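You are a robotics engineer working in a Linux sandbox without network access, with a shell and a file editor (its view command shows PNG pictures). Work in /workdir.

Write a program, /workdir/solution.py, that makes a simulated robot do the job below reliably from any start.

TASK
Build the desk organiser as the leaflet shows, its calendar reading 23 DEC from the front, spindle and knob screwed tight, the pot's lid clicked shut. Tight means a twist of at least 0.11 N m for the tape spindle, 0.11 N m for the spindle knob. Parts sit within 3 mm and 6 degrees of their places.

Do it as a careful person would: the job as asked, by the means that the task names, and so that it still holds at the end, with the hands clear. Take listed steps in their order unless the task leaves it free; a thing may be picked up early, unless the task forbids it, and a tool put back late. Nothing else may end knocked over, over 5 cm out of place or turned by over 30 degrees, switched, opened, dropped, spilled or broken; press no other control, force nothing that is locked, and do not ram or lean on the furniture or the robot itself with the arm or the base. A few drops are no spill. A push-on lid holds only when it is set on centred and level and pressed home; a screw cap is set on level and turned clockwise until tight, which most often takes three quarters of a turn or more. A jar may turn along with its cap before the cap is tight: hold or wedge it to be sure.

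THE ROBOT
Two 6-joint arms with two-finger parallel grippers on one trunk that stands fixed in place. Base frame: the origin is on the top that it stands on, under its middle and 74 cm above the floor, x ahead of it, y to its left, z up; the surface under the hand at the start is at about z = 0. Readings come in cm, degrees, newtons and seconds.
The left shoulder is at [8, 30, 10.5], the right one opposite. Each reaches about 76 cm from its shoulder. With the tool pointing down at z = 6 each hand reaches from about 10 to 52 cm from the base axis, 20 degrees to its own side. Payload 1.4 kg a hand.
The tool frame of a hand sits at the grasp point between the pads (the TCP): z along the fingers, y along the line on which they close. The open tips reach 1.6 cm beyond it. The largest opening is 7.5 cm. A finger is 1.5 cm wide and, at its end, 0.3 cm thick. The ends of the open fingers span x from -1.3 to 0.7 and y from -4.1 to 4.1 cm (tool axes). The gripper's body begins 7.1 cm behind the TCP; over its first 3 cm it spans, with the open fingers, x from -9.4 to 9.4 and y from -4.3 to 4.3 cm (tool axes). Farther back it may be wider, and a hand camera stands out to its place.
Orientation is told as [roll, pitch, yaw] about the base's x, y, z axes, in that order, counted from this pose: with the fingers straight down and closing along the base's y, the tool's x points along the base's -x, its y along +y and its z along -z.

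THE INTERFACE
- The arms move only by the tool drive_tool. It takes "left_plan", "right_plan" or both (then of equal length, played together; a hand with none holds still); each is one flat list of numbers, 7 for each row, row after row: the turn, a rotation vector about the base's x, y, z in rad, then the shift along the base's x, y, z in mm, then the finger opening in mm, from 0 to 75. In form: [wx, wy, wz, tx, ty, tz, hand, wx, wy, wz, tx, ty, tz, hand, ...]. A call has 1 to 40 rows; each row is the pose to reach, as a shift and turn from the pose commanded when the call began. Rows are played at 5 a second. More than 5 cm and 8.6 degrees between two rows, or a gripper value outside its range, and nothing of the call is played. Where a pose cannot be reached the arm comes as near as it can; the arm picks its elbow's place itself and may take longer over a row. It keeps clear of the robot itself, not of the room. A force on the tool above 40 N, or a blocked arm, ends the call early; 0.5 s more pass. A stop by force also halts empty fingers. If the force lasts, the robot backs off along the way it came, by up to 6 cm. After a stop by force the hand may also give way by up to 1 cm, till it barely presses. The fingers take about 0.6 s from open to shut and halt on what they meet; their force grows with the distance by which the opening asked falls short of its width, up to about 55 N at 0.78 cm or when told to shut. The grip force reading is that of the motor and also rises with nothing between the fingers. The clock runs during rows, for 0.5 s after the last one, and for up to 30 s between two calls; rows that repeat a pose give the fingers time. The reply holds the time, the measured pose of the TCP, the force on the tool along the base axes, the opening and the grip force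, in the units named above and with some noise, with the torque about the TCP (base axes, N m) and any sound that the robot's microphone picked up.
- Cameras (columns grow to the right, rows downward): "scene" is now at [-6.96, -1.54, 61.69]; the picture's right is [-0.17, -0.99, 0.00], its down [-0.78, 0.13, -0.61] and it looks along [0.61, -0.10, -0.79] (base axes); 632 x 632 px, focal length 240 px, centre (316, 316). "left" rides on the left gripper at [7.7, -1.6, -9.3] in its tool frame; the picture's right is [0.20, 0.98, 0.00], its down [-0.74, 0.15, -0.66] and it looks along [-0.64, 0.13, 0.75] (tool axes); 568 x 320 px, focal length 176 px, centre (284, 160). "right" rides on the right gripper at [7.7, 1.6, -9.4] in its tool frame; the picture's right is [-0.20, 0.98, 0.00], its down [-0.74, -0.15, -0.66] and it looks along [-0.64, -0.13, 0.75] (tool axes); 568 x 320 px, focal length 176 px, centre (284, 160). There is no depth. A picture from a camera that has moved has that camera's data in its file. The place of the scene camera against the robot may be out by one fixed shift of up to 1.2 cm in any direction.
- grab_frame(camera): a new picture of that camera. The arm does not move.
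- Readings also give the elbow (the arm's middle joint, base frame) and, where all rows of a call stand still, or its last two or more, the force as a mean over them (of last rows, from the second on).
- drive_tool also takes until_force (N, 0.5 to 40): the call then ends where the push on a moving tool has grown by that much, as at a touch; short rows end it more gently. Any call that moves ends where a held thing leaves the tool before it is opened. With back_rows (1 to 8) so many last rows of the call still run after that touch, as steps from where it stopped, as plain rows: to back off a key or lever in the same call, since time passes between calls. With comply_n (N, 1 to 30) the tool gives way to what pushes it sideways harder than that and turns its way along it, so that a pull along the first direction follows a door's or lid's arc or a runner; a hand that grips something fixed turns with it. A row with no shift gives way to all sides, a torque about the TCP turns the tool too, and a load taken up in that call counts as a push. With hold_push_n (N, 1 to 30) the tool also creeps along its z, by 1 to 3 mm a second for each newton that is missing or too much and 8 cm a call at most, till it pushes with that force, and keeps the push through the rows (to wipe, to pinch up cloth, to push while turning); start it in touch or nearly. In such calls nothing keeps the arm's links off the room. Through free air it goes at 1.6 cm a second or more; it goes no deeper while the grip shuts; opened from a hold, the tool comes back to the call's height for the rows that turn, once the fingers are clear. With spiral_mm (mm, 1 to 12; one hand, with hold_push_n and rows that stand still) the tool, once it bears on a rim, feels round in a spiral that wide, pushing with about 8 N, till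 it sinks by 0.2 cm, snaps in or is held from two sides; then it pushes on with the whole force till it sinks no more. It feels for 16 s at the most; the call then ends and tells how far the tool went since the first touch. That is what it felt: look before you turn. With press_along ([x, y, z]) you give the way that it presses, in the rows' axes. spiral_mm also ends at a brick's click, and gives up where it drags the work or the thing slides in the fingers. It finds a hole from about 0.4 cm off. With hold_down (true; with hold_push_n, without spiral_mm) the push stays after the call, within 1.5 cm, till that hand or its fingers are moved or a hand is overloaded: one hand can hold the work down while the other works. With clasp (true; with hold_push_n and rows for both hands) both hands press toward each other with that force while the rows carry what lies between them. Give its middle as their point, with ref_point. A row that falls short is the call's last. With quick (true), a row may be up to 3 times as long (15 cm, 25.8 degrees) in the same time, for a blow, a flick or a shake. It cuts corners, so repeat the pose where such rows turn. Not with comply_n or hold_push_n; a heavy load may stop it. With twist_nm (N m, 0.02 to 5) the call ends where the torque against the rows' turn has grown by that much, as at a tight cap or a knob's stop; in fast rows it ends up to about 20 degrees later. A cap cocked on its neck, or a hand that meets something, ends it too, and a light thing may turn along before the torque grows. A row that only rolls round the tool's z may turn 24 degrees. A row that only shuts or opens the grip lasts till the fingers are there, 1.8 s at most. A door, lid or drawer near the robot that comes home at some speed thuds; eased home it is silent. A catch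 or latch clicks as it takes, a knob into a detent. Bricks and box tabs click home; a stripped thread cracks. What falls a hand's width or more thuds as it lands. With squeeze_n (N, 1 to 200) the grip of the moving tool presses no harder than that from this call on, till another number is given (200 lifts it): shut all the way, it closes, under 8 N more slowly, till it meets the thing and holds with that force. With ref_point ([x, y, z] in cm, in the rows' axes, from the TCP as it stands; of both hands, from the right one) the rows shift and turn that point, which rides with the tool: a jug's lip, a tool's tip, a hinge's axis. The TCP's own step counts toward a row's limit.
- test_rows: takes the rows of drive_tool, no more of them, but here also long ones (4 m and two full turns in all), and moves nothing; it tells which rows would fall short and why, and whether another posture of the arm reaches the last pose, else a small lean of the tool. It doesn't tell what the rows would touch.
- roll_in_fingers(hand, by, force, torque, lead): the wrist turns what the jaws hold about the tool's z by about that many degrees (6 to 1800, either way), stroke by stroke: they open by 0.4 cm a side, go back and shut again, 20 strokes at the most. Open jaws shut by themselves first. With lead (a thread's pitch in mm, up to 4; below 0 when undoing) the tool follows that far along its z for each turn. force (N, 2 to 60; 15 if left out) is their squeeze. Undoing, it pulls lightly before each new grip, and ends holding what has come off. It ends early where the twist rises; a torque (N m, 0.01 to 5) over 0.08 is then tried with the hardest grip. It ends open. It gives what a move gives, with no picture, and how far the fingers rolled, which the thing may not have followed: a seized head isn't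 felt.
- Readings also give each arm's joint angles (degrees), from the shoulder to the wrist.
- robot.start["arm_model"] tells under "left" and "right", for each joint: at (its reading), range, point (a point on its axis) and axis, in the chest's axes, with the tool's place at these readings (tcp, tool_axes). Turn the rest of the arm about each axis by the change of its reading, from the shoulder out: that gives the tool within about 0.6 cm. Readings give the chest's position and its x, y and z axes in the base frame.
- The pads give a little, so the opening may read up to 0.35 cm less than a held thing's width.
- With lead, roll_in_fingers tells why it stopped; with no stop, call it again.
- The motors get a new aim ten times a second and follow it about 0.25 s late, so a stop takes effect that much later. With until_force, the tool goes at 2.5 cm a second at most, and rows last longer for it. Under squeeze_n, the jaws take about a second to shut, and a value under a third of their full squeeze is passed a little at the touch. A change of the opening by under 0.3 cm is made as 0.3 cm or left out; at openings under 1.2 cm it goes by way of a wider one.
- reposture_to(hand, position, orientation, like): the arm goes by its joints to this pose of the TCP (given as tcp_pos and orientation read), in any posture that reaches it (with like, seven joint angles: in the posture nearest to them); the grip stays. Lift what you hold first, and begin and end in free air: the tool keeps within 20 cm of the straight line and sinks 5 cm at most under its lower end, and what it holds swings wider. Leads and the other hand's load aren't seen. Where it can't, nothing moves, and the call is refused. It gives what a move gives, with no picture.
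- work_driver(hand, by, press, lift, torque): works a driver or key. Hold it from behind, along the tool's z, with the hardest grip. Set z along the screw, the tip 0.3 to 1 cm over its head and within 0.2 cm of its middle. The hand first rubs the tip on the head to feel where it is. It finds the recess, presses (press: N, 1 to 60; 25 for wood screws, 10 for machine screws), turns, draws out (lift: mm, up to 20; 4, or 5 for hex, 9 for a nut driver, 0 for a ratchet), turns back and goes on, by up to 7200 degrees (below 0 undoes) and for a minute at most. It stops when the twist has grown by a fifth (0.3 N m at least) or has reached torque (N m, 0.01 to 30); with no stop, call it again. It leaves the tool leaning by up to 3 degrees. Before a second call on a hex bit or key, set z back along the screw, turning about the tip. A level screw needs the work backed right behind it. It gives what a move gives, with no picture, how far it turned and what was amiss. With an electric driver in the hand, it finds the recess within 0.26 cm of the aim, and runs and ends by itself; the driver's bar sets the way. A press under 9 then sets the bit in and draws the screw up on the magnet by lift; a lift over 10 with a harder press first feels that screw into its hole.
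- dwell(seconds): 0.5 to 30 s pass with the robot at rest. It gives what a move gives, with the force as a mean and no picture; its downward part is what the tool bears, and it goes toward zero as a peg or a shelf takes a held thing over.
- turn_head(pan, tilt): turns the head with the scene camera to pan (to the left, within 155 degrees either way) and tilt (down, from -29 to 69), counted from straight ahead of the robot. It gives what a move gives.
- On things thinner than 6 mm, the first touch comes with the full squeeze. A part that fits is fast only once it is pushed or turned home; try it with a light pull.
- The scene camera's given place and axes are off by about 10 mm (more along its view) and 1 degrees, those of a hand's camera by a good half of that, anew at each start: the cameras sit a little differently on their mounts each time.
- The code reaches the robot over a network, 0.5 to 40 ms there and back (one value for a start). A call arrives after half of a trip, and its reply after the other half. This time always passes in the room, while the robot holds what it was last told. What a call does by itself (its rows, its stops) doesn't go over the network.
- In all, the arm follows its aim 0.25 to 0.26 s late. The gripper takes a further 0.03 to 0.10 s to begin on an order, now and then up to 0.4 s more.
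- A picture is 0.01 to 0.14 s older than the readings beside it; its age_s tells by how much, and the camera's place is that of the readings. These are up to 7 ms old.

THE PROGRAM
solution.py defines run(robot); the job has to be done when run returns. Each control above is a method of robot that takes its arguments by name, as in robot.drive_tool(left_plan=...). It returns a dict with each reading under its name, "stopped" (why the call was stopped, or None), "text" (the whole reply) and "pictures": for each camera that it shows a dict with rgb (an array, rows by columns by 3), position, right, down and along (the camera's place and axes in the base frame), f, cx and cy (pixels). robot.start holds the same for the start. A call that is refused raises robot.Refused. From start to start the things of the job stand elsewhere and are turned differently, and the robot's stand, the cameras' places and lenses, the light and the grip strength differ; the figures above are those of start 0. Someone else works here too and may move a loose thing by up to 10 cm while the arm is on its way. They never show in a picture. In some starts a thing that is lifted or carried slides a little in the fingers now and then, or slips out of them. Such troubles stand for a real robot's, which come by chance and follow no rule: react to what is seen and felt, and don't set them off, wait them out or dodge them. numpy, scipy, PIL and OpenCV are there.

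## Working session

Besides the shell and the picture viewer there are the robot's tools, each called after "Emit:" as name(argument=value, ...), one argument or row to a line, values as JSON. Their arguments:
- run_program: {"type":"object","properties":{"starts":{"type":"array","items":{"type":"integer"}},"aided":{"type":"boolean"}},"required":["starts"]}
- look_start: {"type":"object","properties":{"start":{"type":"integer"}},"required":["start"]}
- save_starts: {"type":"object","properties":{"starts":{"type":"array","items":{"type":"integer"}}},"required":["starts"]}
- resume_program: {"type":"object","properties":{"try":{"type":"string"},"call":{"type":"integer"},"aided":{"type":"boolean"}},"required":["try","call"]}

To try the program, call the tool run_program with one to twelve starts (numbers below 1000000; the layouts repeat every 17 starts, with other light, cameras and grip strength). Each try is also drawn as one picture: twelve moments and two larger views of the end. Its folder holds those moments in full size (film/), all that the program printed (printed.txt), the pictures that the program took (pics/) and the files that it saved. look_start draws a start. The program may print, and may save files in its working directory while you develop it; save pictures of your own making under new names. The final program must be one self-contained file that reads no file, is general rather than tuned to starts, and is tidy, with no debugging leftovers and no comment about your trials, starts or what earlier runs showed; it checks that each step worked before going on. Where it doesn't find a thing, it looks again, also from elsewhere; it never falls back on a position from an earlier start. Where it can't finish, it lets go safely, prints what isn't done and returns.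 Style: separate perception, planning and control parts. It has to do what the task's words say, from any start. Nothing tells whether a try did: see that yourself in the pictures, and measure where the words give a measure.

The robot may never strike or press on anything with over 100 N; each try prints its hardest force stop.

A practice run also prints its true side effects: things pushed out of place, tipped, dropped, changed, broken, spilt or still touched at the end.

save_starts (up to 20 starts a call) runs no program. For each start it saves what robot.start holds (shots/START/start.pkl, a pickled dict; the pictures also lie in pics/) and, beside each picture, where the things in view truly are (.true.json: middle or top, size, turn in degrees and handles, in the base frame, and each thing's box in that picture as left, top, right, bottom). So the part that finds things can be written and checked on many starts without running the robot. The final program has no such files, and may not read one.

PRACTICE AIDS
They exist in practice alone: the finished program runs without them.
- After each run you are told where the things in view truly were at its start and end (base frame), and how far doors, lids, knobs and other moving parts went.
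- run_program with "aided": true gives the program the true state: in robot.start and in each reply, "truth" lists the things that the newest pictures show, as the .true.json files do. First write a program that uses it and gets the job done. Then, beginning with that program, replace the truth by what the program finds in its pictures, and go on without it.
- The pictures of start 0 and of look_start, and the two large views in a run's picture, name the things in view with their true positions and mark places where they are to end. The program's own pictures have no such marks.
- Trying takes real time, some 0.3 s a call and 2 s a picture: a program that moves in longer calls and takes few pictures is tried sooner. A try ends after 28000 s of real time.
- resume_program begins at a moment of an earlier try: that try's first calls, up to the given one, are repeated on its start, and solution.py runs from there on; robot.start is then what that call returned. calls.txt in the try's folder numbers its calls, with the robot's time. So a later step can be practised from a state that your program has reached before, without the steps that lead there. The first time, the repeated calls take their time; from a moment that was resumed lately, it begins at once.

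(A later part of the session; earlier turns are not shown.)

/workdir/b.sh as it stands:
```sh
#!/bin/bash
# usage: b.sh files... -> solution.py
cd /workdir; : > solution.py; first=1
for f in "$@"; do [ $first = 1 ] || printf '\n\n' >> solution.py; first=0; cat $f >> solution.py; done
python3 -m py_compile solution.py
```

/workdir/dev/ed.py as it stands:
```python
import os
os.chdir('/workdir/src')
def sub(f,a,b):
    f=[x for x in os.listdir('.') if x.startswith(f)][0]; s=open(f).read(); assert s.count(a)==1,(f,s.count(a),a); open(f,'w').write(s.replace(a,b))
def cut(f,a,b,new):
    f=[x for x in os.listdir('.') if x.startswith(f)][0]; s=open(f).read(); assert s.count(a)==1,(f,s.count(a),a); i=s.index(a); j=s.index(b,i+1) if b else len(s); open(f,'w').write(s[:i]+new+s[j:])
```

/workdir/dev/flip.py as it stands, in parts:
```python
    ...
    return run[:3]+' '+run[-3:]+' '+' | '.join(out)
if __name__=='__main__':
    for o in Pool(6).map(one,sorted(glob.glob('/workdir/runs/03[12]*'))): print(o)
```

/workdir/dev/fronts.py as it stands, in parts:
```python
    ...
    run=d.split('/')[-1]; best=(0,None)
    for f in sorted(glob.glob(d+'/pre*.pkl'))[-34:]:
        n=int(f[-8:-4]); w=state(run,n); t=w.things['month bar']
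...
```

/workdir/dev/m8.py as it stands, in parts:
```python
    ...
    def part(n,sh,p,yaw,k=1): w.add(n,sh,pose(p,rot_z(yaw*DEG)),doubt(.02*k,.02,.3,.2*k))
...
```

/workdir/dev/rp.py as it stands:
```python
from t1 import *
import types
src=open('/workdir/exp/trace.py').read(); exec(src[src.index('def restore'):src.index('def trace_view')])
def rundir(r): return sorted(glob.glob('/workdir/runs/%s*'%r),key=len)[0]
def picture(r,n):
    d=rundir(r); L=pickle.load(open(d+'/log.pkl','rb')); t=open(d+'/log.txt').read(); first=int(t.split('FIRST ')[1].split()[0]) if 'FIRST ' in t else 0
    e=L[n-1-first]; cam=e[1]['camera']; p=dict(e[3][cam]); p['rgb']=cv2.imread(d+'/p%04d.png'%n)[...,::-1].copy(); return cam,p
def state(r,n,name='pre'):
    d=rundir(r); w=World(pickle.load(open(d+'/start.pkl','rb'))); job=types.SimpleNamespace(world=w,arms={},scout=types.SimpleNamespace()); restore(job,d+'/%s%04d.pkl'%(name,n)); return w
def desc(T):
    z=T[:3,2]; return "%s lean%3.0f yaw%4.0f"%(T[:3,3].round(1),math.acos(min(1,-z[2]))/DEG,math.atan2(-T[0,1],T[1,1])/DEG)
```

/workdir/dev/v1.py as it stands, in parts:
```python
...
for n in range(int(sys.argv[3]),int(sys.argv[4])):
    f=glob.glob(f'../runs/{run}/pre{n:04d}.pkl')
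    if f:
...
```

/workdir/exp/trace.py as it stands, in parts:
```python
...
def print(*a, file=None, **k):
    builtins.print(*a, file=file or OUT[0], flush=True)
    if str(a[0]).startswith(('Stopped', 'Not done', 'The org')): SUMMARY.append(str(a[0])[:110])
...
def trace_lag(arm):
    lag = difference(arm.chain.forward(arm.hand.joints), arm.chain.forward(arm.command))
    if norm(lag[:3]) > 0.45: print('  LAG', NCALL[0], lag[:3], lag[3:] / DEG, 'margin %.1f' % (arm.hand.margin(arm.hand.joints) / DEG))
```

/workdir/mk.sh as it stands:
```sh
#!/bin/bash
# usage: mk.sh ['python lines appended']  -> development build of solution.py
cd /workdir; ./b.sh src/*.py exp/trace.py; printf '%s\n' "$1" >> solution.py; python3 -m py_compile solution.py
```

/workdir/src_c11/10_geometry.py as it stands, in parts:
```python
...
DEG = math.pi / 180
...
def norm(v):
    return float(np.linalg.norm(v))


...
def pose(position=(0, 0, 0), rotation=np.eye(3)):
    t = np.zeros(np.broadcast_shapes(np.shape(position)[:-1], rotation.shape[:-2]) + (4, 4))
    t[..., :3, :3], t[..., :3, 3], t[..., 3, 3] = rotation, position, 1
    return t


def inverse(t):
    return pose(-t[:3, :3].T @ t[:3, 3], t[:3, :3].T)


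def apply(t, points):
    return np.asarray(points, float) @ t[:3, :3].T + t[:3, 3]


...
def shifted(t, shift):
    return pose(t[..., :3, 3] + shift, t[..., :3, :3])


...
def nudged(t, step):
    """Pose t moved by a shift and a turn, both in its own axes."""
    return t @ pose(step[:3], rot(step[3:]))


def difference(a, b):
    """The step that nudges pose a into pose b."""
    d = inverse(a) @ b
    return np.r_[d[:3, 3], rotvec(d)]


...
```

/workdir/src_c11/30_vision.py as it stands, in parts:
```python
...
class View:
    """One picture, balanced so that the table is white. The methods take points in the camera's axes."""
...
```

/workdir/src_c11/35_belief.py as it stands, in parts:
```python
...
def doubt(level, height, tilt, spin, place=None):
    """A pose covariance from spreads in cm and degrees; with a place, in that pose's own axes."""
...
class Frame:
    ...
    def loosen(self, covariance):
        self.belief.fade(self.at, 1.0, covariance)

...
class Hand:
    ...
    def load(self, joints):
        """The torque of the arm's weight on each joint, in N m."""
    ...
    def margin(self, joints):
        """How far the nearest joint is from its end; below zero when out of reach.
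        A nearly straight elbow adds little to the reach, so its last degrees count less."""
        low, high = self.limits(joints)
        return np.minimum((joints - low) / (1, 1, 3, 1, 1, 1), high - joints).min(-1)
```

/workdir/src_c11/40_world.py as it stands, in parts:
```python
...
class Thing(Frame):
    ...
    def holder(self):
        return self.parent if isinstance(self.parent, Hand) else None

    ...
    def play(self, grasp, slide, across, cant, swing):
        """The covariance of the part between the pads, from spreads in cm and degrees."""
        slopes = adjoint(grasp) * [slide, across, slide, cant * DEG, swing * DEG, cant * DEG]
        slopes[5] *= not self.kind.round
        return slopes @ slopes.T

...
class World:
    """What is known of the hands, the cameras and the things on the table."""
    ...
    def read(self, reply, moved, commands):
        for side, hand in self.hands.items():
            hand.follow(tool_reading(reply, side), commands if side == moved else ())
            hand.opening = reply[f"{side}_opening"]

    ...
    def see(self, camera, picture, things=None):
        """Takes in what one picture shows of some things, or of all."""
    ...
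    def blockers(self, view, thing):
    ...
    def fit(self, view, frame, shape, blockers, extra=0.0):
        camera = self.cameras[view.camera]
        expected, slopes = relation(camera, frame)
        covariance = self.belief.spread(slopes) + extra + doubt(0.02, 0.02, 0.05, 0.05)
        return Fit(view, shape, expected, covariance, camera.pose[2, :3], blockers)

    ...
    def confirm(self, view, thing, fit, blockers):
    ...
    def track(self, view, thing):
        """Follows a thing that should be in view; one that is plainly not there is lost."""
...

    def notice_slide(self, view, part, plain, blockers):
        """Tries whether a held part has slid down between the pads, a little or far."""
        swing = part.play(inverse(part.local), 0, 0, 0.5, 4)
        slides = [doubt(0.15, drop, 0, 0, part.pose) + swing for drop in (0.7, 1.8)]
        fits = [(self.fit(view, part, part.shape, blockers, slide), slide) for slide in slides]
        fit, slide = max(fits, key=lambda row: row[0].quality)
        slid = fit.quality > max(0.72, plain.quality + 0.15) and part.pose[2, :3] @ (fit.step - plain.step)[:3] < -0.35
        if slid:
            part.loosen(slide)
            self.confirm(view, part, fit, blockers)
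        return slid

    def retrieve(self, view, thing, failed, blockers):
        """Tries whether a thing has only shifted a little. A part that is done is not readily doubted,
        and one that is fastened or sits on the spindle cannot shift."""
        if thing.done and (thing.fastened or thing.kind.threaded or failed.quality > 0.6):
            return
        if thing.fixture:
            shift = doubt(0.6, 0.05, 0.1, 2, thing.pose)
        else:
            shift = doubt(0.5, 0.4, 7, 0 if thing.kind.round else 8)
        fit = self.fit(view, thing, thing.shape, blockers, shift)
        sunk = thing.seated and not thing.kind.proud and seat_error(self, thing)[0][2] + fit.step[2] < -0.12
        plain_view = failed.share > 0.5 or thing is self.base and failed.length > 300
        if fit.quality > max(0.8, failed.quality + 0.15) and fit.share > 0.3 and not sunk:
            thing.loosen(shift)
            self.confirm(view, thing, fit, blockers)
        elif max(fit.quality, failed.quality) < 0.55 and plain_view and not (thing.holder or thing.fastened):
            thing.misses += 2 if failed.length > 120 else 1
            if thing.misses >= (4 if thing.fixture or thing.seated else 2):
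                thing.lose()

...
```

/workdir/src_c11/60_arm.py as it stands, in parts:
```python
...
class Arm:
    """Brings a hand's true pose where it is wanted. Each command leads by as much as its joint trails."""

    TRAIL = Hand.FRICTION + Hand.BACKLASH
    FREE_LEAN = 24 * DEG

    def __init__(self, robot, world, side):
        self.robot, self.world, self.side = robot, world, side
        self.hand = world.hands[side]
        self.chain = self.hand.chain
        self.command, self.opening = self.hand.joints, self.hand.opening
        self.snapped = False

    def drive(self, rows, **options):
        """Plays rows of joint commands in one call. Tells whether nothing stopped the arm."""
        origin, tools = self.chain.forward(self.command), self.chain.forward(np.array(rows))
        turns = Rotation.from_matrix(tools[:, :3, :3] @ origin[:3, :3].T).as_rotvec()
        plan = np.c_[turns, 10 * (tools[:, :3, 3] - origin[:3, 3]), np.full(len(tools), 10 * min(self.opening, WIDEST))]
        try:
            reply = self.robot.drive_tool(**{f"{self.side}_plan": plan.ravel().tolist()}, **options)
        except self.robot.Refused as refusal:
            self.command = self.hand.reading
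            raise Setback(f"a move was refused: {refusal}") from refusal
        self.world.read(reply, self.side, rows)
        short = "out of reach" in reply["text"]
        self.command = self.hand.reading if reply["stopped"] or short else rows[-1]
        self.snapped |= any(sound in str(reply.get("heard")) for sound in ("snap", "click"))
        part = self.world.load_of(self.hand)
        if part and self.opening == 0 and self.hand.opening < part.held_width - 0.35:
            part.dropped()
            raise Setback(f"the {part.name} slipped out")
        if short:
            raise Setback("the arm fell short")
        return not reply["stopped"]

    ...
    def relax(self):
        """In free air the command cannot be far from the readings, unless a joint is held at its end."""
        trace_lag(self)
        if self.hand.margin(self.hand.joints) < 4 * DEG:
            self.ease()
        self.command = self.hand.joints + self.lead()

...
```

View /workdir/v/a.png

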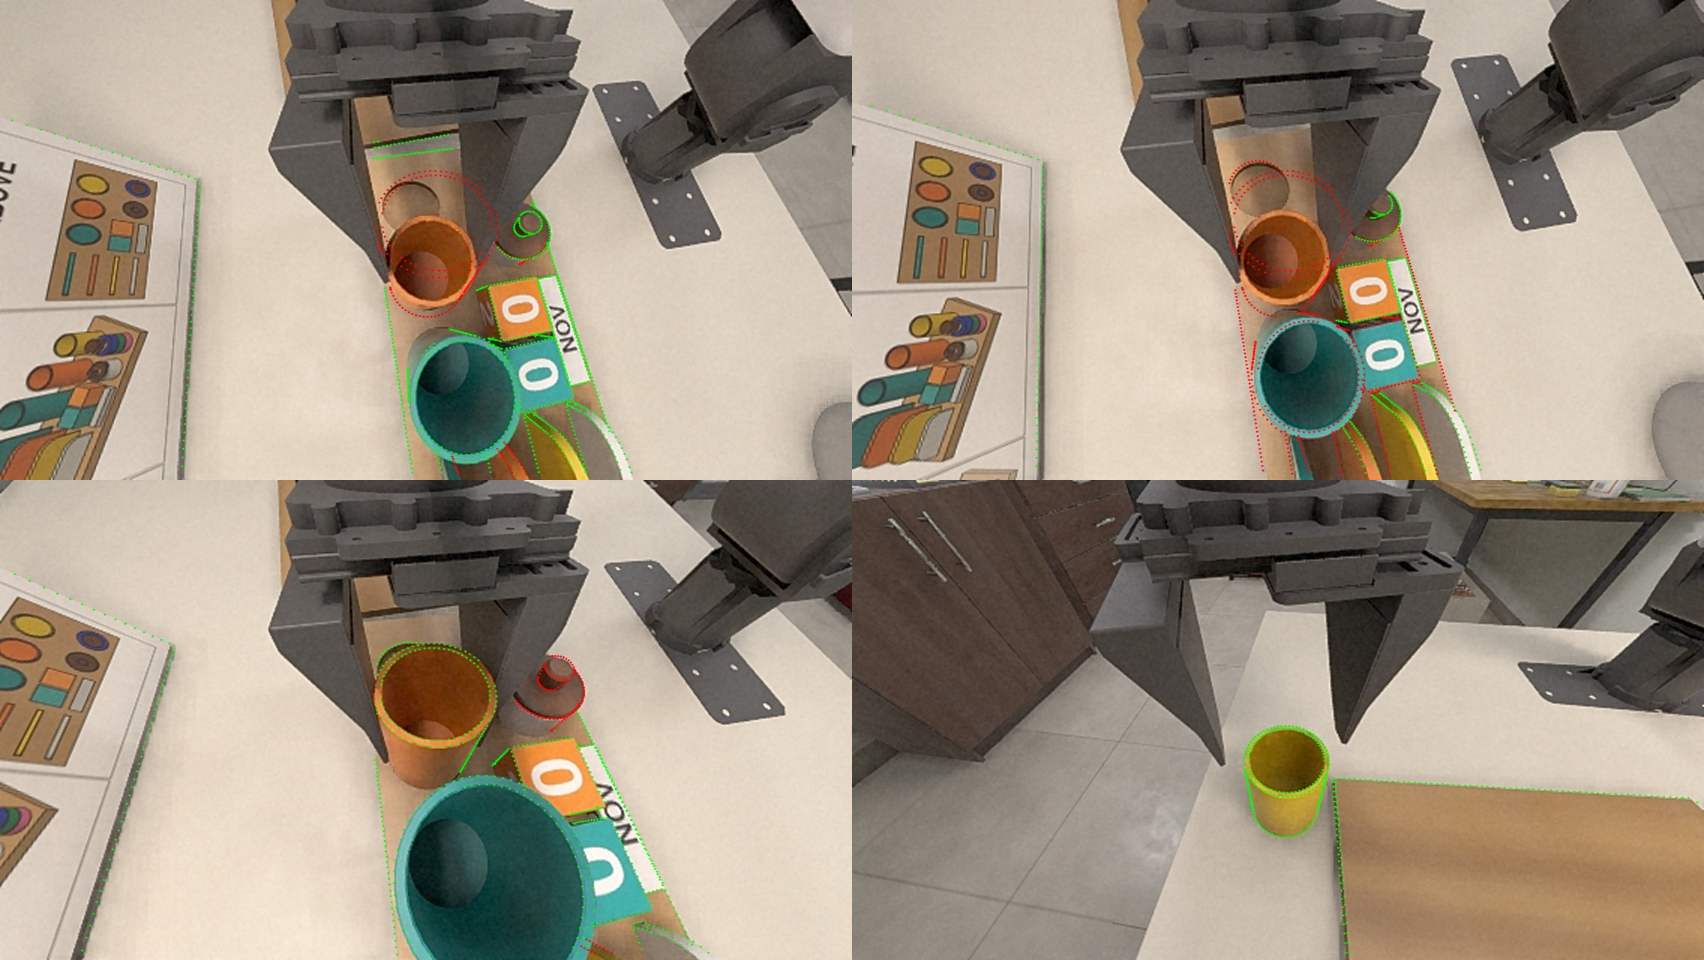

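```bash
cd /workdir/dev && grep -H -B1 "held False" ../runs/03[0124]_*/log.txt | grep -v "^--" | paste - - | sed 's#../runs/##g; s#/log.txt##g' | awk '{print $1,$3,$4,$7,$8}' | tr '\n' ';' | cut -c1-3000; echo; cat > _q.py <<'EOF'
from rp import *
for run,n,name in (('034_start236',432,'orange cup'),('034_start236',434,'orange cup'),('034_start231',460,'yellow cup'),('034_start231',462,'yellow cup')):
    w=state(run,n); cam,p=picture(run,n); v=View(cam,p,w.whites[cam]); part=w.things[name]; w.track(v,w.base); bl=w.blockers(v,part)
    plain=w.fit(v,part,part.shape,bl); o=['plain %.2f'%plain.quality]
    swing=part.play(inverse(part.local),0,0,.5,4)
    for d in (.7,1.8,3.2):
        f=w.fit(v,part,part.shape,bl,doubt(.15,d,0,0,part.pose)+swing); o.append('s%.1f q%.2f dz%.1f'%(d,f.quality,part.pose[2,:3]@f.step[:3]))
    keep=part.local
    for d in (1,2,3,4,5):
        part.local=nudged(keep,np.r_[-d*part.pose[2,:3],0,0,0]); f=w.fit(v,part,part.shape,bl,doubt(.15,.6,0,0,part.pose)+part.play(inverse(part.local),0,0,.5,6)); o.append('d%d q%.2f L%d dz%.1f r%.0f'%(d,f.quality,f.length,part.pose[2,:3]@f.step[:3]-d,norm(f.step[3:])/DEG))
    print(run,n,inverse(keep)[:3,3].round(1),' | '.join(o))
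EOF
OMP_NUM_THREADS=1 python3 _q.py
```

```text
030_start137- 533 right False True;032_start157- 224 left False True;032_start158- 448 right False True;032_start158- 467 right False True;032_start168- 99 right 032_start168: held;032_start171- 111 right False True;032_start173- 429 right False True;032_start173- 484 right False True;032_start177- 301 left False True;034_start226- 255 left False True;034_start227- 423 right False True;034_start229- 454 right False True;034_start231- 460 right False True;034_start231- 462 right False True;034_start234- 487 right False True;034_start236- 432 right False True;034_start236- 434 right False False;

034_start236 432 [0.1 0.2 0.9] plain 0.38 | s0.7 q0.37 dz-0.4 | s1.8 q0.36 dz-0.4 | s3.2 q0.47 dz-4.0 | d1 q0.66 L286 dz-3.3 r14 | d2 q0.43 L266 dz-3.6 r10 | d3 q0.98 L232 dz-3.8 r8 | d4 q0.68 L246 dz-4.3 r4 | d5 q0.97 L247 dz-3.8 r7
034_start236 434 [0.1 0.2 0.9] plain 0.29 | s0.7 q0.29 dz-0.6 | s1.8 q0.40 dz-2.3 | s3.2 q0.95 dz-3.4 | d1 q0.97 L275 dz-3.4 r14 | d2 q0.54 L231 dz-3.4 r10 | d3 q0.71 L220 dz-3.9 r4 | d4 q0.77 L271 dz-3.6 r4 | d5 q0.78 L279 dz-3.6 r4
034_start231 460 [-0.2  0.1  0.3] plain 0.31 | s0.7 q0.37 dz-0.0 | s1.8 q0.39 dz-2.6 | s3.2 q0.40 dz-2.7 | d1 q0.34 L438 dz-2.6 r2 | d2 q0.59 L351 dz-2.7 r12 | d3 q0.86 L342 dz-2.9 r14 | d4 q0.63 L341 dz-2.9 r11 | d5 q0.38 L365 dz-5.9 r5
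034_start231 462 [-0.2  0.1  0.3] plain 0.35 | s0.7 q0.34 dz0.0 | s1.8 q0.58 dz-2.6 | s3.2 q0.60 dz-2.6 | d1 q0.38 L407 dz-2.6 r5 | d2 q0.86 L333 dz-2.7 r14 | d3 q0.93 L325 dz-2.8 r14 | d4 q0.57 L330 dz-2.6 r14 | d5 q0.35 L340 dz-5.7 r7
```

```bash
cd /workdir/dev && cat > _e.py <<'EOF'
from ed import *
cut('40', '''    def notice_slide(''', '''    def retrieve(''', '''    def notice_slide(self, view, part, plain, blockers):
        """Tries whether a held part has slid down between the pads; the farther it went, the more it may have swung."""
        held, hand, tries = part.local, part.holder.pose, []
        leeway = apply(part.pose, part.shape.corners)[:, 2].max() - apply(hand, 1.6 * Z)[2]
        for drop in np.arange(0, max(leeway, 1), 0.8):
            part.local = shifted(held, -drop * hand[2, :3])
            slide = doubt(0.15, 0.7, 0, 0, part.pose) + part.play(inverse(part.local), 0, 0, 0.5, 4 + 2 * drop)
            fit = self.fit(view, part, part.shape, blockers, slide)
            tries.append((fit.quality * (fit.length > 40) - 0.02 * drop, fit, part.local, slide))
        merit, fit, local, slide = max(tries, key=lambda row: row[0])
        sunk = self.cameras[view.camera].pose[2, :3] @ (plain.place - fit.place)[:3, 3]
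        slid = merit > max(0.72, plain.quality + 0.15) and sunk > 0.35
        part.local = local if slid else held
        if slid:
            part.loosen(slide)
            self.confirm(view, part, fit, blockers)
        return slid

''')
EOF
OMP_NUM_THREADS=1 python3 _e.py; cat > slides.py <<'EOF'
from rp import *
from multiprocessing import Pool
old=open('/workdir/src_c11/40_world.py').read(); i=old.index('    def notice_slide('); old=old[i:old.index('    def retrieve(')]
exec('class Old(World):\n'+old); NEW=World.notice_slide
def one(d):
    run=d.split('/')[-1]; out=[]; count=0; tried=0; L=pickle.load(open(d+'/log.pkl','rb'))
    for f in sorted(glob.glob(d+'/pre*.pkl')):
        n=int(f[-8:-4]); S=pickle.load(open(f,'rb'))
        if not any(m.get('parent') in (0,2) and 'votes' in m for m in S['members']): continue
        res=[]
        cam=L[n-1][1]['camera']; p=dict(L[n-1][3][cam]); p['rgb']=cv2.imread(d+'/p%04d.png'%n)[...,::-1].copy()
        for fn in (Old.notice_slide,NEW):
            w=state(run,n); part=next(t for t in w.things.values() if t.holder); log=[]
            def spy(self,view,part,plain,blockers):
                b=part.pose; t=time.process_time(); r=fn(self,view,part,plain,blockers); a=part.pose
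                log.append((r,'q%.2f %s dz%.1f r%.0f %.1fs'%(plain.quality,r,(a-b)[2,3],norm(difference(a,b)[3:])/DEG,time.process_time()-t),(a-b)[2,3])); return r
            World.notice_slide=spy
            w.see(cam,p,[w.base,part]); res.append(log[0] if log else None)
            if not log: break
        count+=1
        if res[0]:
            tried+=1
            if res[0][0] or res[1][0]: out.append('%s %s %d %s %s: old %s | new %s'%('DIFF' if res[0][0]!=res[1][0] or abs(res[0][2]-res[1][2])>.2 else '    ',run,n,cam,part.name,res[0][1],res[1][1]))
    return out,count,tried
if __name__=='__main__':
    R=Pool(8).map(one,sorted(glob.glob('/workdir/runs/03[0124]*')),1)
    for o,_,_ in R:
        if o: print('\n'.join(o))
    print(sum(r[1] for r in R),sum(r[2] for r in R))
EOF
nproc; OMP_NUM_THREADS=1 timeout 570 python3 slides.py
```

```text
2
     030_start120 251 scene yellow divider: old q0.70 True dz-0.4 r4 0.0s | new q0.70 True dz-0.4 r4 0.1s
     030_start120 275 left white divider: old q0.74 True dz-0.7 r2 0.0s | new q0.74 True dz-0.7 r2 0.1s
DIFF 030_start137 252 left orange divider: old q0.80 False dz0.0 r0 0.0s | new q0.80 True dz-0.4 r1 0.1s
     030_start137 296 left white divider: old q0.74 True dz-0.6 r4 0.0s | new q0.74 True dz-0.6 r4 0.1s
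     031_start145 557 right teal cup: old q0.48 True dz-0.9 r2 0.1s | new q0.48 True dz-0.9 r2 0.2s
     031_start151 447 right orange cup: old q0.29 True dz-2.8 r4 0.1s | new q0.29 True dz-2.6 r2 0.1s
DIFF 031_start155 216 left teal divider: old q0.63 False dz0.0 r0 0.0s | new q0.63 True dz-0.4 r3 0.1s
     031_start156 225 scene orange divider: old q0.59 True dz-0.7 r4 0.0s | new q0.59 True dz-0.7 r4 0.1s
     031_start160 331 left orange divider: old q0.66 True dz-0.4 r1 0.0s | new q0.66 True dz-0.4 r1 0.1s
     031_start160 552 right yellow cup: old q0.34 True dz-1.5 r1 0.1s | new q0.34 True dz-1.5 r1 0.2s
     032_start161 221 left orange divider: old q0.76 True dz-0.5 r2 0.0s | new q0.76 True dz-0.5 r2 0.1s
     032_start161 235 left orange divider: old q0.79 True dz-0.5 r0 0.0s | new q0.79 True dz-0.6 r1 0.1s
     032_start161 283 left white divider: old q0.66 True dz-0.9 r1 0.0s | new q0.66 True dz-0.9 r1 0.1s
DIFF 032_start168 221 left teal divider: old q0.77 False dz0.0 r0 0.0s | new q0.77 True dz-0.5 r3 0.1s
     032_start168 283 left white divider: old q0.74 True dz-0.6 r2 0.0s | new q0.74 True dz-0.6 r2 0.1s
     032_start171 324 right orange cube: old q0.42 True dz-0.9 r3 0.0s | new q0.42 True dz-0.9 r3 0.1s
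     032_start171 450 right yellow cup: old q0.36 True dz-0.9 r2 0.1s | new q0.36 True dz-0.9 r2 0.2s
     032_start184 294 left white divider: old q0.67 True dz-0.8 r1 0.0s | new q0.67 True dz-0.8 r1 0.1s
     032_start184 319 left teal cube: old q0.42 True dz-1.0 r6 0.0s | new q0.42 True dz-1.0 r6 0.1s
DIFF 034_start227 200 left teal divider: old q0.72 False dz0.0 r0 0.0s | new q0.72 True dz-0.4 r3 0.1s
     034_start228 326 left orange divider: old q0.77 True dz-0.4 r1 0.0s | new q0.77 True dz-0.4 r1 0.1s
     034_start231 378 right pot: old q0.67 True dz-0.7 r0 0.1s | new q0.67 True dz-0.7 r0 0.1s
DIFF 034_start231 460 right yellow cup: old q0.31 False dz0.0 r0 0.1s | new q0.31 True dz-2.9 r15 0.2s
DIFF 034_start231 462 right yellow cup: old q0.35 False dz0.0 r0 0.1s | new q0.35 True dz-2.8 r14 0.2s
     034_start231 467 right yellow cup: old q0.60 True dz-0.8 r6 0.1s | new q0.60 True dz-0.8 r6 0.2s
     034_start233 224 left orange divider: old q0.81 True dz-0.4 r1 0.0s | new q0.81 True dz-0.4 r1 0.1s
     034_start236 299 left teal cube: old q0.31 True dz-1.6 r3 0.0s | new q0.31 True dz-1.5 r3 0.1s
DIFF 034_start236 432 right orange cup: old q0.38 False dz0.0 r0 0.1s | new q0.38 True dz-3.9 r11 0.2s
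     034_start237 237 left orange divider: old q0.78 True dz-0.4 r1 0.1s | new q0.78 True dz-0.4 r1 0.1s
2624 394
```

```bash
cd /workdir/dev && cat > _q.py <<'EOF'
from rp import *
for run,n,name in (('034_start236',432,'orange cup'),('034_start236',434,'orange cup'),('034_start231',460,'yellow cup'),('034_start231',462,'yellow cup'),('031_start151',447,'orange cup'),('034_start227',200,'teal divider'),('032_start168',221,'teal divider'),('031_start155',216,'teal divider')):
    w=state(run,n); cam,p=picture(run,n); v=View(cam,p,w.whites[cam]); part=w.things[name]; w.track(v,w.base); bl=w.blockers(v,part)
    plain=w.fit(v,part,part.shape,bl); o=['plain %.2f'%plain.quality]; held=part.local; hand=part.holder.pose
    leeway = apply(part.pose, part.shape.corners)[:, 2].max() - apply(hand, 1.6 * Z)[2]
    for d in np.arange(0, max(leeway, 1), 0.8):
        part.local=shifted(held,-d*hand[2,:3]); sl=doubt(.15,.7,0,0,part.pose)+part.play(inverse(part.local),0,0,.5,4+2*d); f=w.fit(v,part,part.shape,bl,sl)
        q=f.quality; dz=part.pose[2,:3]@f.step[:3]-d
        part.local=nudged(part.local,f.step); g=w.fit(v,part,part.shape,bl,sl/2)
        o.append('d%.1f q%.2f>%.2f dz%.1f'%(d,q,g.quality,dz))
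    print(run,n,'%.1f'%leeway,' | '.join(o))
EOF
OMP_NUM_THREADS=1 python3 _q.py; grep -A12 "look 200 left" ../runs/034_start227/log.txt | cut -c1-150
```

```text
034_start236 432 4.7 plain 0.38 | d0.0 q0.37>0.37 dz-0.4 | d0.8 q0.29>0.89 dz-1.1 | d1.6 q0.99>1.00 dz-3.9 | d2.4 q0.44>0.98 dz-3.8 | d3.2 q0.98>1.00 dz-3.8 | d4.0 q0.98>1.00 dz-3.9
034_start236 434 4.8 plain 0.29 | d0.0 q0.29>0.32 dz-0.6 | d0.8 q0.32>0.38 dz-1.7 | d1.6 q0.63>1.00 dz-3.4 | d2.4 q0.73>1.00 dz-4.0 | d3.2 q0.68>1.00 dz-4.0 | d4.0 q0.78>1.00 dz-3.6
034_start231 460 4.4 plain 0.31 | d0.0 q0.37>0.34 dz-0.0 | d0.8 q0.39>0.62 dz-2.6 | d1.6 q0.55>0.69 dz-2.6 | d2.4 q0.74>0.89 dz-2.8 | d3.2 q0.88>0.90 dz-2.9 | d4.0 q0.90>0.90 dz-2.9
034_start231 462 4.4 plain 0.35 | d0.0 q0.34>0.34 dz0.0 | d0.8 q0.43>0.71 dz-2.6 | d1.6 q0.85>0.89 dz-2.7 | d2.4 q0.92>0.90 dz-2.8 | d3.2 q0.92>0.89 dz-2.8 | d4.0 q0.53>0.89 dz-2.6
031_start151 447 4.2 plain 0.29 | d0.0 q0.64>0.92 dz-2.4 | d0.8 q0.98>0.98 dz-2.6 | d1.6 q0.92>0.98 dz-2.8 | d2.4 q0.98>0.98 dz-2.7 | d3.2 q0.98>0.98 dz-2.7 | d4.0 q0.98>0.98 dz-2.7
034_start227 200 3.4 plain 0.72 | d0.0 q0.86>0.90 dz-0.2 | d0.8 q0.92>0.98 dz-0.3 | d1.6 q0.88>0.97 dz-0.4 | d2.4 q0.96>0.98 dz-0.4 | d3.2 q0.55>0.86 dz-2.6
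032_start168 221 3.3 plain 0.77 | d0.0 q0.83>0.91 dz-0.1 | d0.8 q0.84>0.78 dz-0.1 | d1.6 q0.82>0.86 dz-0.2 | d2.4 q0.97>0.97 dz-0.3 | d3.2 q1.00>0.97 dz-0.5
031_start155 216 3.4 plain 0.63 | d0.0 q0.81>0.80 dz-0.2 | d0.8 q0.81>0.83 dz-0.2 | d1.6 q0.84>0.85 dz-0.3 | d2.4 q0.87>0.91 dz-0.3 | d3.2 q0.91>0.96 dz-0.4
  look 200 left teal cup:illegible
  held True True [-0.08  0.    0.01 -0.07  0.2   0.17] [-0.05 -0.01  0.08]
  down True [-0.05 -0.01  0.04]
  look 203 left teal cup:illegible
  released True [0.   0.01 0.  ] 0.15
MOVE call 203 cpu 22 orange divider left [38.1 33.   6.7] lean15 yaw-89 -> [29.8 -6.9  7. ] lean15 yaw-87 seat
  look 205 left teal cup:illegible
  pick orange divider seen True [-0.   -0.02 -0.  ] [-0.01  0.01  0.03]
  settle [ 0.   -0.06  0.02] [ 0.05 -0.06  0.1 ]
  settle [-0.03  0.08 -0.07] [ 0.39  0.   -0.08]
  gripped 0.5 0.6
  grasped None
  LAG 208 [-0.25  0.13 -0.56] [-0.8  -0.15  0.36] margin 16.3
```

```bash
cd /workdir/dev && cat > _e.py <<'EOF'
from ed import *
cut('40', '''    def notice_slide(''', '''    def retrieve(''', '''    def notice_slide(self, view, part, plain, blockers):
        """Tries whether a held part has slid down between the pads; the farther, the more it may have swung."""
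        held, hand, up = part.local, part.holder.pose, self.cameras[view.camera].pose[2, :3]
        leeway = apply(part.pose, part.shape.corners)[:, 2].max() - apply(hand, 1.6 * Z)[2]
        needed, best = max(0.72, plain.quality + 0.15), None
        for drop in np.r_[0, np.arange(1.4, leeway, 0.7)]:
            part.local = shifted(held, -drop * hand[2, :3])
            slide = doubt(0.15, 0.7, 0, 0, part.pose) + part.play(inverse(part.local), 0, 0, 0.5, 4 + 2 * drop)
            fit = self.fit(view, part, part.shape, blockers, slide)
            sunk = up @ (plain.place - fit.place)[:3, 3]
            if fit.quality > needed and fit.length > 40 and sunk > max(0.35, drop / 2):
                needed, best = fit.quality, (part.local, slide, fit)
        part.local = held
        if best:
            part.local, slide, fit = best
            part.loosen(slide)
            self.confirm(view, part, fit, blockers)
        return bool(best)

''')
EOF
OMP_NUM_THREADS=1 python3 _e.py; sed -i 's/Pool(8)/Pool(2)/' slides.py; OMP_NUM_THREADS=1 timeout 570 python3 slides.py | grep -v "^    "; cat > _q.py <<'EOF'
import pickle,glob,re,numpy as np,collections
rows=[]
for d in sorted(glob.glob('/workdir/runs/03[124]*')):
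    L=pickle.load(open(d+'/log.pkl','rb')); t=open(d+'/log.txt').read()
    for m in re.finditer(r'LAG (\d+) \[(.*?)\] \[(.*?)\] margin (\S+)',t):
        e=L[int(m[1])-1]; side='left' if 'left_plan' in e[1] else 'right'; f=e[2][side+'_wrist_force']
        rows.append((f[2],d[-12:],int(m[1]),np.linalg.norm([float(x) for x in m[2].split()]).round(2),m[4],e[2][side+'_tcp_pos']))
rows.sort(reverse=True)
for r in rows[:22]: print(r)
print(np.percentile([r[0] for r in rows],[0,5,50,95,99]))
EOF
python3 _q.py
```

```text
DIFF 032_start161 235 left orange divider: old q0.79 True dz-0.5 r0 0.0s | new q0.79 False dz0.0 r0 0.1s
DIFF 034_start231 460 right yellow cup: old q0.31 False dz0.0 r0 0.1s | new q0.31 True dz-2.9 r15 0.2s
DIFF 034_start231 462 right yellow cup: old q0.35 False dz0.0 r0 0.1s | new q0.35 True dz-2.8 r15 0.2s
DIFF 034_start236 432 right orange cup: old q0.38 False dz0.0 r0 0.1s | new q0.38 True dz-3.9 r10 0.1s
DIFF 034_start236 434 right orange cup: old q0.29 False dz0.0 r0 0.0s | new q0.29 True dz-3.6 r4 0.1s
2624 394
(21.6, '034_start236', 435, np.float64(1.69), '28.0', [32.3, -20.78, 8.65])
(21.5, '034_start236', 436, np.float64(0.61), '29.6', [32.33, -21.09, 7.42])
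(20.8, '034_start236', 437, np.float64(0.63), '30.0', [32.37, -21.32, 7.42])
(19.9, '034_start231', 463, np.float64(0.58), '16.8', [31.49, -29.43, 6.15])
(18.0, '034_start231', 464, np.float64(0.68), '16.2', [31.49, -29.1, 5.85])
(18.0, '034_start231', 461, np.float64(2.17), '16.7', [31.32, -30.32, 7.86])
(16.8, '034_start231', 465, np.float64(0.88), '16.4', [31.48, -29.21, 5.81])
(16.3, '034_start236', 433, np.float64(2.69), '26.6', [32.27, -20.75, 9.88])
(7.2, '034_start236', 431, np.float64(1.61), '22.8', [32.52, -21.61, 10.45])
(7.1, '034_start231', 466, np.float64(1.73), '26.9', [31.65, -29.33, 5.93])
(6.2, '034_start231', 459, np.float64(0.99), '15.6', [31.65, -30.4, 8.22])
(3.3, '034_start233', 23, np.float64(0.45), '16.5', [32.67, -61.85, 15.43])
(2.9, '032_start166', 425, np.float64(0.49), '25.9', [32.8, -28.39, 6.11])
(2.7, '032_start173', 229, np.float64(0.47), '11.4', [32.03, -7.29, 11.43])
(2.6, '032_start184', 298, np.float64(0.53), '14.4', [24.06, -9.61, 7.97])
(2.6, '032_start161', 306, np.float64(0.5), '11.5', [27.39, -13.52, 7.39])
(2.5, '032_start184', 442, np.float64(0.59), '1.5', [39.7, -64.42, 11.65])
(2.4, '031_start150', 411, np.float64(0.66), '1.6', [39.54, -64.72, 10.86])
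(2.3, '032_start168', 233, np.float64(0.49), '11.5', [29.52, -7.84, 9.51])
(2.2, '034_start228', 383, np.float64(0.56), '14.3', [24.16, -12.99, 7.3])
(2.2, '032_start166', 380, np.float64(0.53), '16.9', [39.63, -48.26, 7.09])
(2.2, '031_start148', 365, np.float64(0.46), '22.5', [31.78, -39.33, 6.71])
[-5.5  -2.5  -0.7   1.5  14.48]
```

```bash
cd /workdir/dev && cat > _e.py <<'EOF'
from ed import *
sub('60', '''        self.snapped = False
''', '''        self.snapped = self.bearing = False
''')
sub('60', '''        self.snapped |= any(''', '''        self.bearing = reply[f"{self.side}_wrist_force"][2] > self.TOUCH
        self.snapped |= any(''')
sub('60', '''    FREE_LEAN = 24 * DEG
''', '''    FREE_LEAN = 24 * DEG
    TOUCH = 5.0
''')
sub('60', '''        """In free air the command cannot be far from the readings, unless a joint is held at its end."""
        trace_lag(self)
        if self.hand.margin(self.hand.joints) < 4 * DEG:
''', '''        """The command cannot be far from the readings, unless the tool bears on something or a joint is at its end."""
        trace_lag(self)
        if self.bearing or self.hand.margin(self.hand.joints) < 4 * DEG:
''')
EOF
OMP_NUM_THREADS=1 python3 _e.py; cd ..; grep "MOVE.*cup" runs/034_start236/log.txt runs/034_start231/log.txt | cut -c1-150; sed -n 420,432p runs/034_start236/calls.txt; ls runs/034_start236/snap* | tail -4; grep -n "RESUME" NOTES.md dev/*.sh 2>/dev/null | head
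```

```text
runs/034_start236/log.txt:MOVE call 407 cpu 40 teal cup right [ 41.3 -43.5   7. ] lean0 yaw80 -> [ 30.9 -14.7   7.7] lean0 yaw-70 seat
runs/034_start236/log.txt:MOVE call 423 cpu 42 orange cup right [ 40.8 -65.9   4.7] lean15 yaw70 -> [ 31.  -21.    6.1] lean15 yaw-90 seat
runs/034_start236/log.txt:MOVE call 445 cpu 43 yellow cup right [ 21.7 -64.3   3.3] lean0 yaw-160 -> [ 31.  -27.1   4.7] lean0 yaw-80 seat
runs/034_start231/log.txt:MOVE call 411 cpu 43 teal cup right [ 39.5 -47.2   7.1] lean0 yaw70 -> [ 31.9 -17.4   7.6] lean0 yaw-72 seat
runs/034_start231/log.txt:MOVE call 431 cpu 45 orange cup right [ 45.3 -58.3   5.2] lean19 yaw-0 -> [ 31.6 -23.9   6.1] lean30 yaw78 seat
runs/034_start231/log.txt:MOVE call 450 cpu 47 yellow cup right [ 43.9 -39.3   3.9] lean7 yaw-19 -> [ 31.5 -30.    4.6] lean22 yaw88 seat
runs/034_start231/log.txt:MOVE call 465 cpu 48 yellow cup right [ 31.7 -29.6   5.9] lean32 yaw88 -> [ 31.4 -30.    4.6] lean23 yaw68 seat
runs/034_start231/log.txt:MOVE call 467 cpu 48 yellow cup right [ 32.  -29.5   6.1] lean33 yaw71 -> [ 30.9 -30.3   5.4] lean29 yaw38 seat
420 959.9 s drive_tool
421 959.9 s grab_frame
422 962.6 s drive_tool
423 962.6 s grab_frame
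424 969.7 s drive_tool
425 969.7 s grab_frame
426 971.0 s drive_tool
427 973.3 s drive_tool
428 974.4 s drive_tool
429 975.9 s drive_tool
430 977.6 s drive_tool
431 985.9 s drive_tool
432 985.9 s grab_frame
runs/034_start236/snap0389.pkl
runs/034_start236/snap0407.pkl
runs/034_start236/snap0423.pkl
runs/034_start236/snap0445.pkl
```

```bash
cd /workdir && ls && ls src src_c11 && diff -r src src_c11 | head -200
```

```text
__pycache__
b.sh
dev
exp
fin.py
mk.sh
pics
runs
shots
solution.py
src
src_c10
src_c11
src_c3
src_c4
src_c5
src_c6
src_c7
src_c8
src_c9
start0
v
src:
00_head.py
10_geometry.py
20_shapes.py
24_gripper.py
25_kit.py
30_vision.py
35_belief.py
40_world.py
50_routes.py
55_moves.py
60_arm.py
70_job.py

src_c11:
00_head.py
10_geometry.py
20_shapes.py
24_gripper.py
25_kit.py
30_vision.py
35_belief.py
40_world.py
50_routes.py
55_moves.py
60_arm.py
70_job.py
solution_final.py
diff -r src/25_kit.py src_c11/25_kit.py
115,116c115
<     points = [(height / 2 - 1.9) * Z + x * X for x in (0, 2.3, -2.3)]
<     grips = [Grip(side * Y, 0.6, points, (0.2, 0.8, 1.4), 55) for side in (1, -1)]
---
>     grip = Grip(Y, 0.6, [(height / 2 - 1.9) * Z + x * X for x in (0, 2.3, -2.3)], (0.2, 0.8, 1.4), 55)
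118c117
<     return Kind(f"{colour} divider", shape, (at, SLOT_FLOOR), grips, (), (FLAT,), spins=2, period=360,
---
>     return Kind(f"{colour} divider", shape, (at, SLOT_FLOOR), [grip], (), (FLAT,), spins=2, period=360,
diff -r src/40_world.py src_c11/40_world.py
349,362c349,355
<         """Tries whether a held part has slid down between the pads; the farther, the more it may have swung."""
<         held, hand, up = part.local, part.holder.pose, self.cameras[view.camera].pose[2, :3]
<         leeway = apply(part.pose, part.shape.corners)[:, 2].max() - apply(hand, 1.6 * Z)[2]
<         needed, best = max(0.72, plain.quality + 0.15), None
<         for drop in np.r_[0, np.arange(1.4, leeway, 0.7)]:
<             part.local = shifted(held, -drop * hand[2, :3])
<             slide = doubt(0.15, 0.7, 0, 0, part.pose) + part.play(inverse(part.local), 0, 0, 0.5, 4 + 2 * drop)
<             fit = self.fit(view, part, part.shape, blockers, slide)
<             sunk = up @ (plain.place - fit.place)[:3, 3]
<             if fit.quality > needed and fit.length > 40 and sunk > max(0.35, drop / 2):
<                 needed, best = fit.quality, (part.local, slide, fit)
<         part.local = held
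<         if best:
<             part.local, slide, fit = best
---
>         """Tries whether a held part has slid down between the pads, a little or far."""
>         swing = part.play(inverse(part.local), 0, 0, 0.5, 4)
>         slides = [doubt(0.15, drop, 0, 0, part.pose) + swing for drop in (0.7, 1.8)]
>         fits = [(self.fit(view, part, part.shape, blockers, slide), slide) for slide in slides]
>         fit, slide = max(fits, key=lambda row: row[0].quality)
>         slid = fit.quality > max(0.72, plain.quality + 0.15) and part.pose[2, :3] @ (fit.step - plain.step)[:3] < -0.35
>         if slid:
365c358
<         return bool(best)
---
>         return slid
diff -r src/55_moves.py src_c11/55_moves.py
6c6
< REGRASP_COST, TURNABOUT_COST = 6.0, 2.5
---
> REGRASP_COST = 6.0
107,109d106
<         if len(self.kind.spins) == 2:
<             # A part that fits either way round keeps, if it can, the facing in which it came.
<             self.costs[1::2] += TURNABOUT_COST
diff -r src/60_arm.py src_c11/60_arm.py
15d14
<     TOUCH = 5.0
22c21
<         self.snapped = self.bearing = False
---
>         self.snapped = False
37d35
<         self.bearing = reply[f"{self.side}_wrist_force"][2] > self.TOUCH
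73c71
<         """The command cannot be far from the readings, unless the tool bears on something or a joint is at its end."""
---
>         """In free air the command cannot be far from the readings, unless a joint is held at its end."""
75c73
<         if self.bearing or self.hand.margin(self.hand.joints) < 4 * DEG:
---
>         if self.hand.margin(self.hand.joints) < 4 * DEG:
diff -r src/70_job.py src_c11/70_job.py
415d414
<             print(f"Setback with the {part.name}: {setback}.")
Only in src_c11: solution_final.py
```

```bash
cd /workdir && ./mk.sh 'CLOCK=1900; RESUME="/workdir/runs/034_start236/snap0423.pkl"' && ls runs/034_start236 | head -40 && wc -l src/*.py
```

```text
calls.txt
film
film.png
log.pkl
log.txt
o0003.jpg
o0006.jpg
o0007.jpg
o0009.jpg
o0012.jpg
o0014.jpg
o0016.jpg
o0018.jpg
o0021.jpg
o0023.jpg
o0025.jpg
o0028.jpg
o0030.jpg
o0036.jpg
o0038.jpg
o0041.jpg
o0044.jpg
o0048.jpg
o0052.jpg
o0056.jpg
o0060.jpg
o0064.jpg
o0068.jpg
o0072.jpg
o0076.jpg
o0080.jpg
o0084.jpg
o0086.jpg
o0092.jpg
o0094.jpg
o0097.jpg
o0099.jpg
o0101.jpg
o0106.jpg
o0108.jpg
    18 src/00_head.py
   151 src/10_geometry.py
   109 src/20_shapes.py
    45 src/24_gripper.py
   184 src/25_kit.py
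   257 src/30_vision.py
   202 src/35_belief.py
   501 src/40_world.py
   183 src/50_routes.py
   209 src/55_moves.py
   156 src/60_arm.py
   451 src/70_job.py
  2466 total
```

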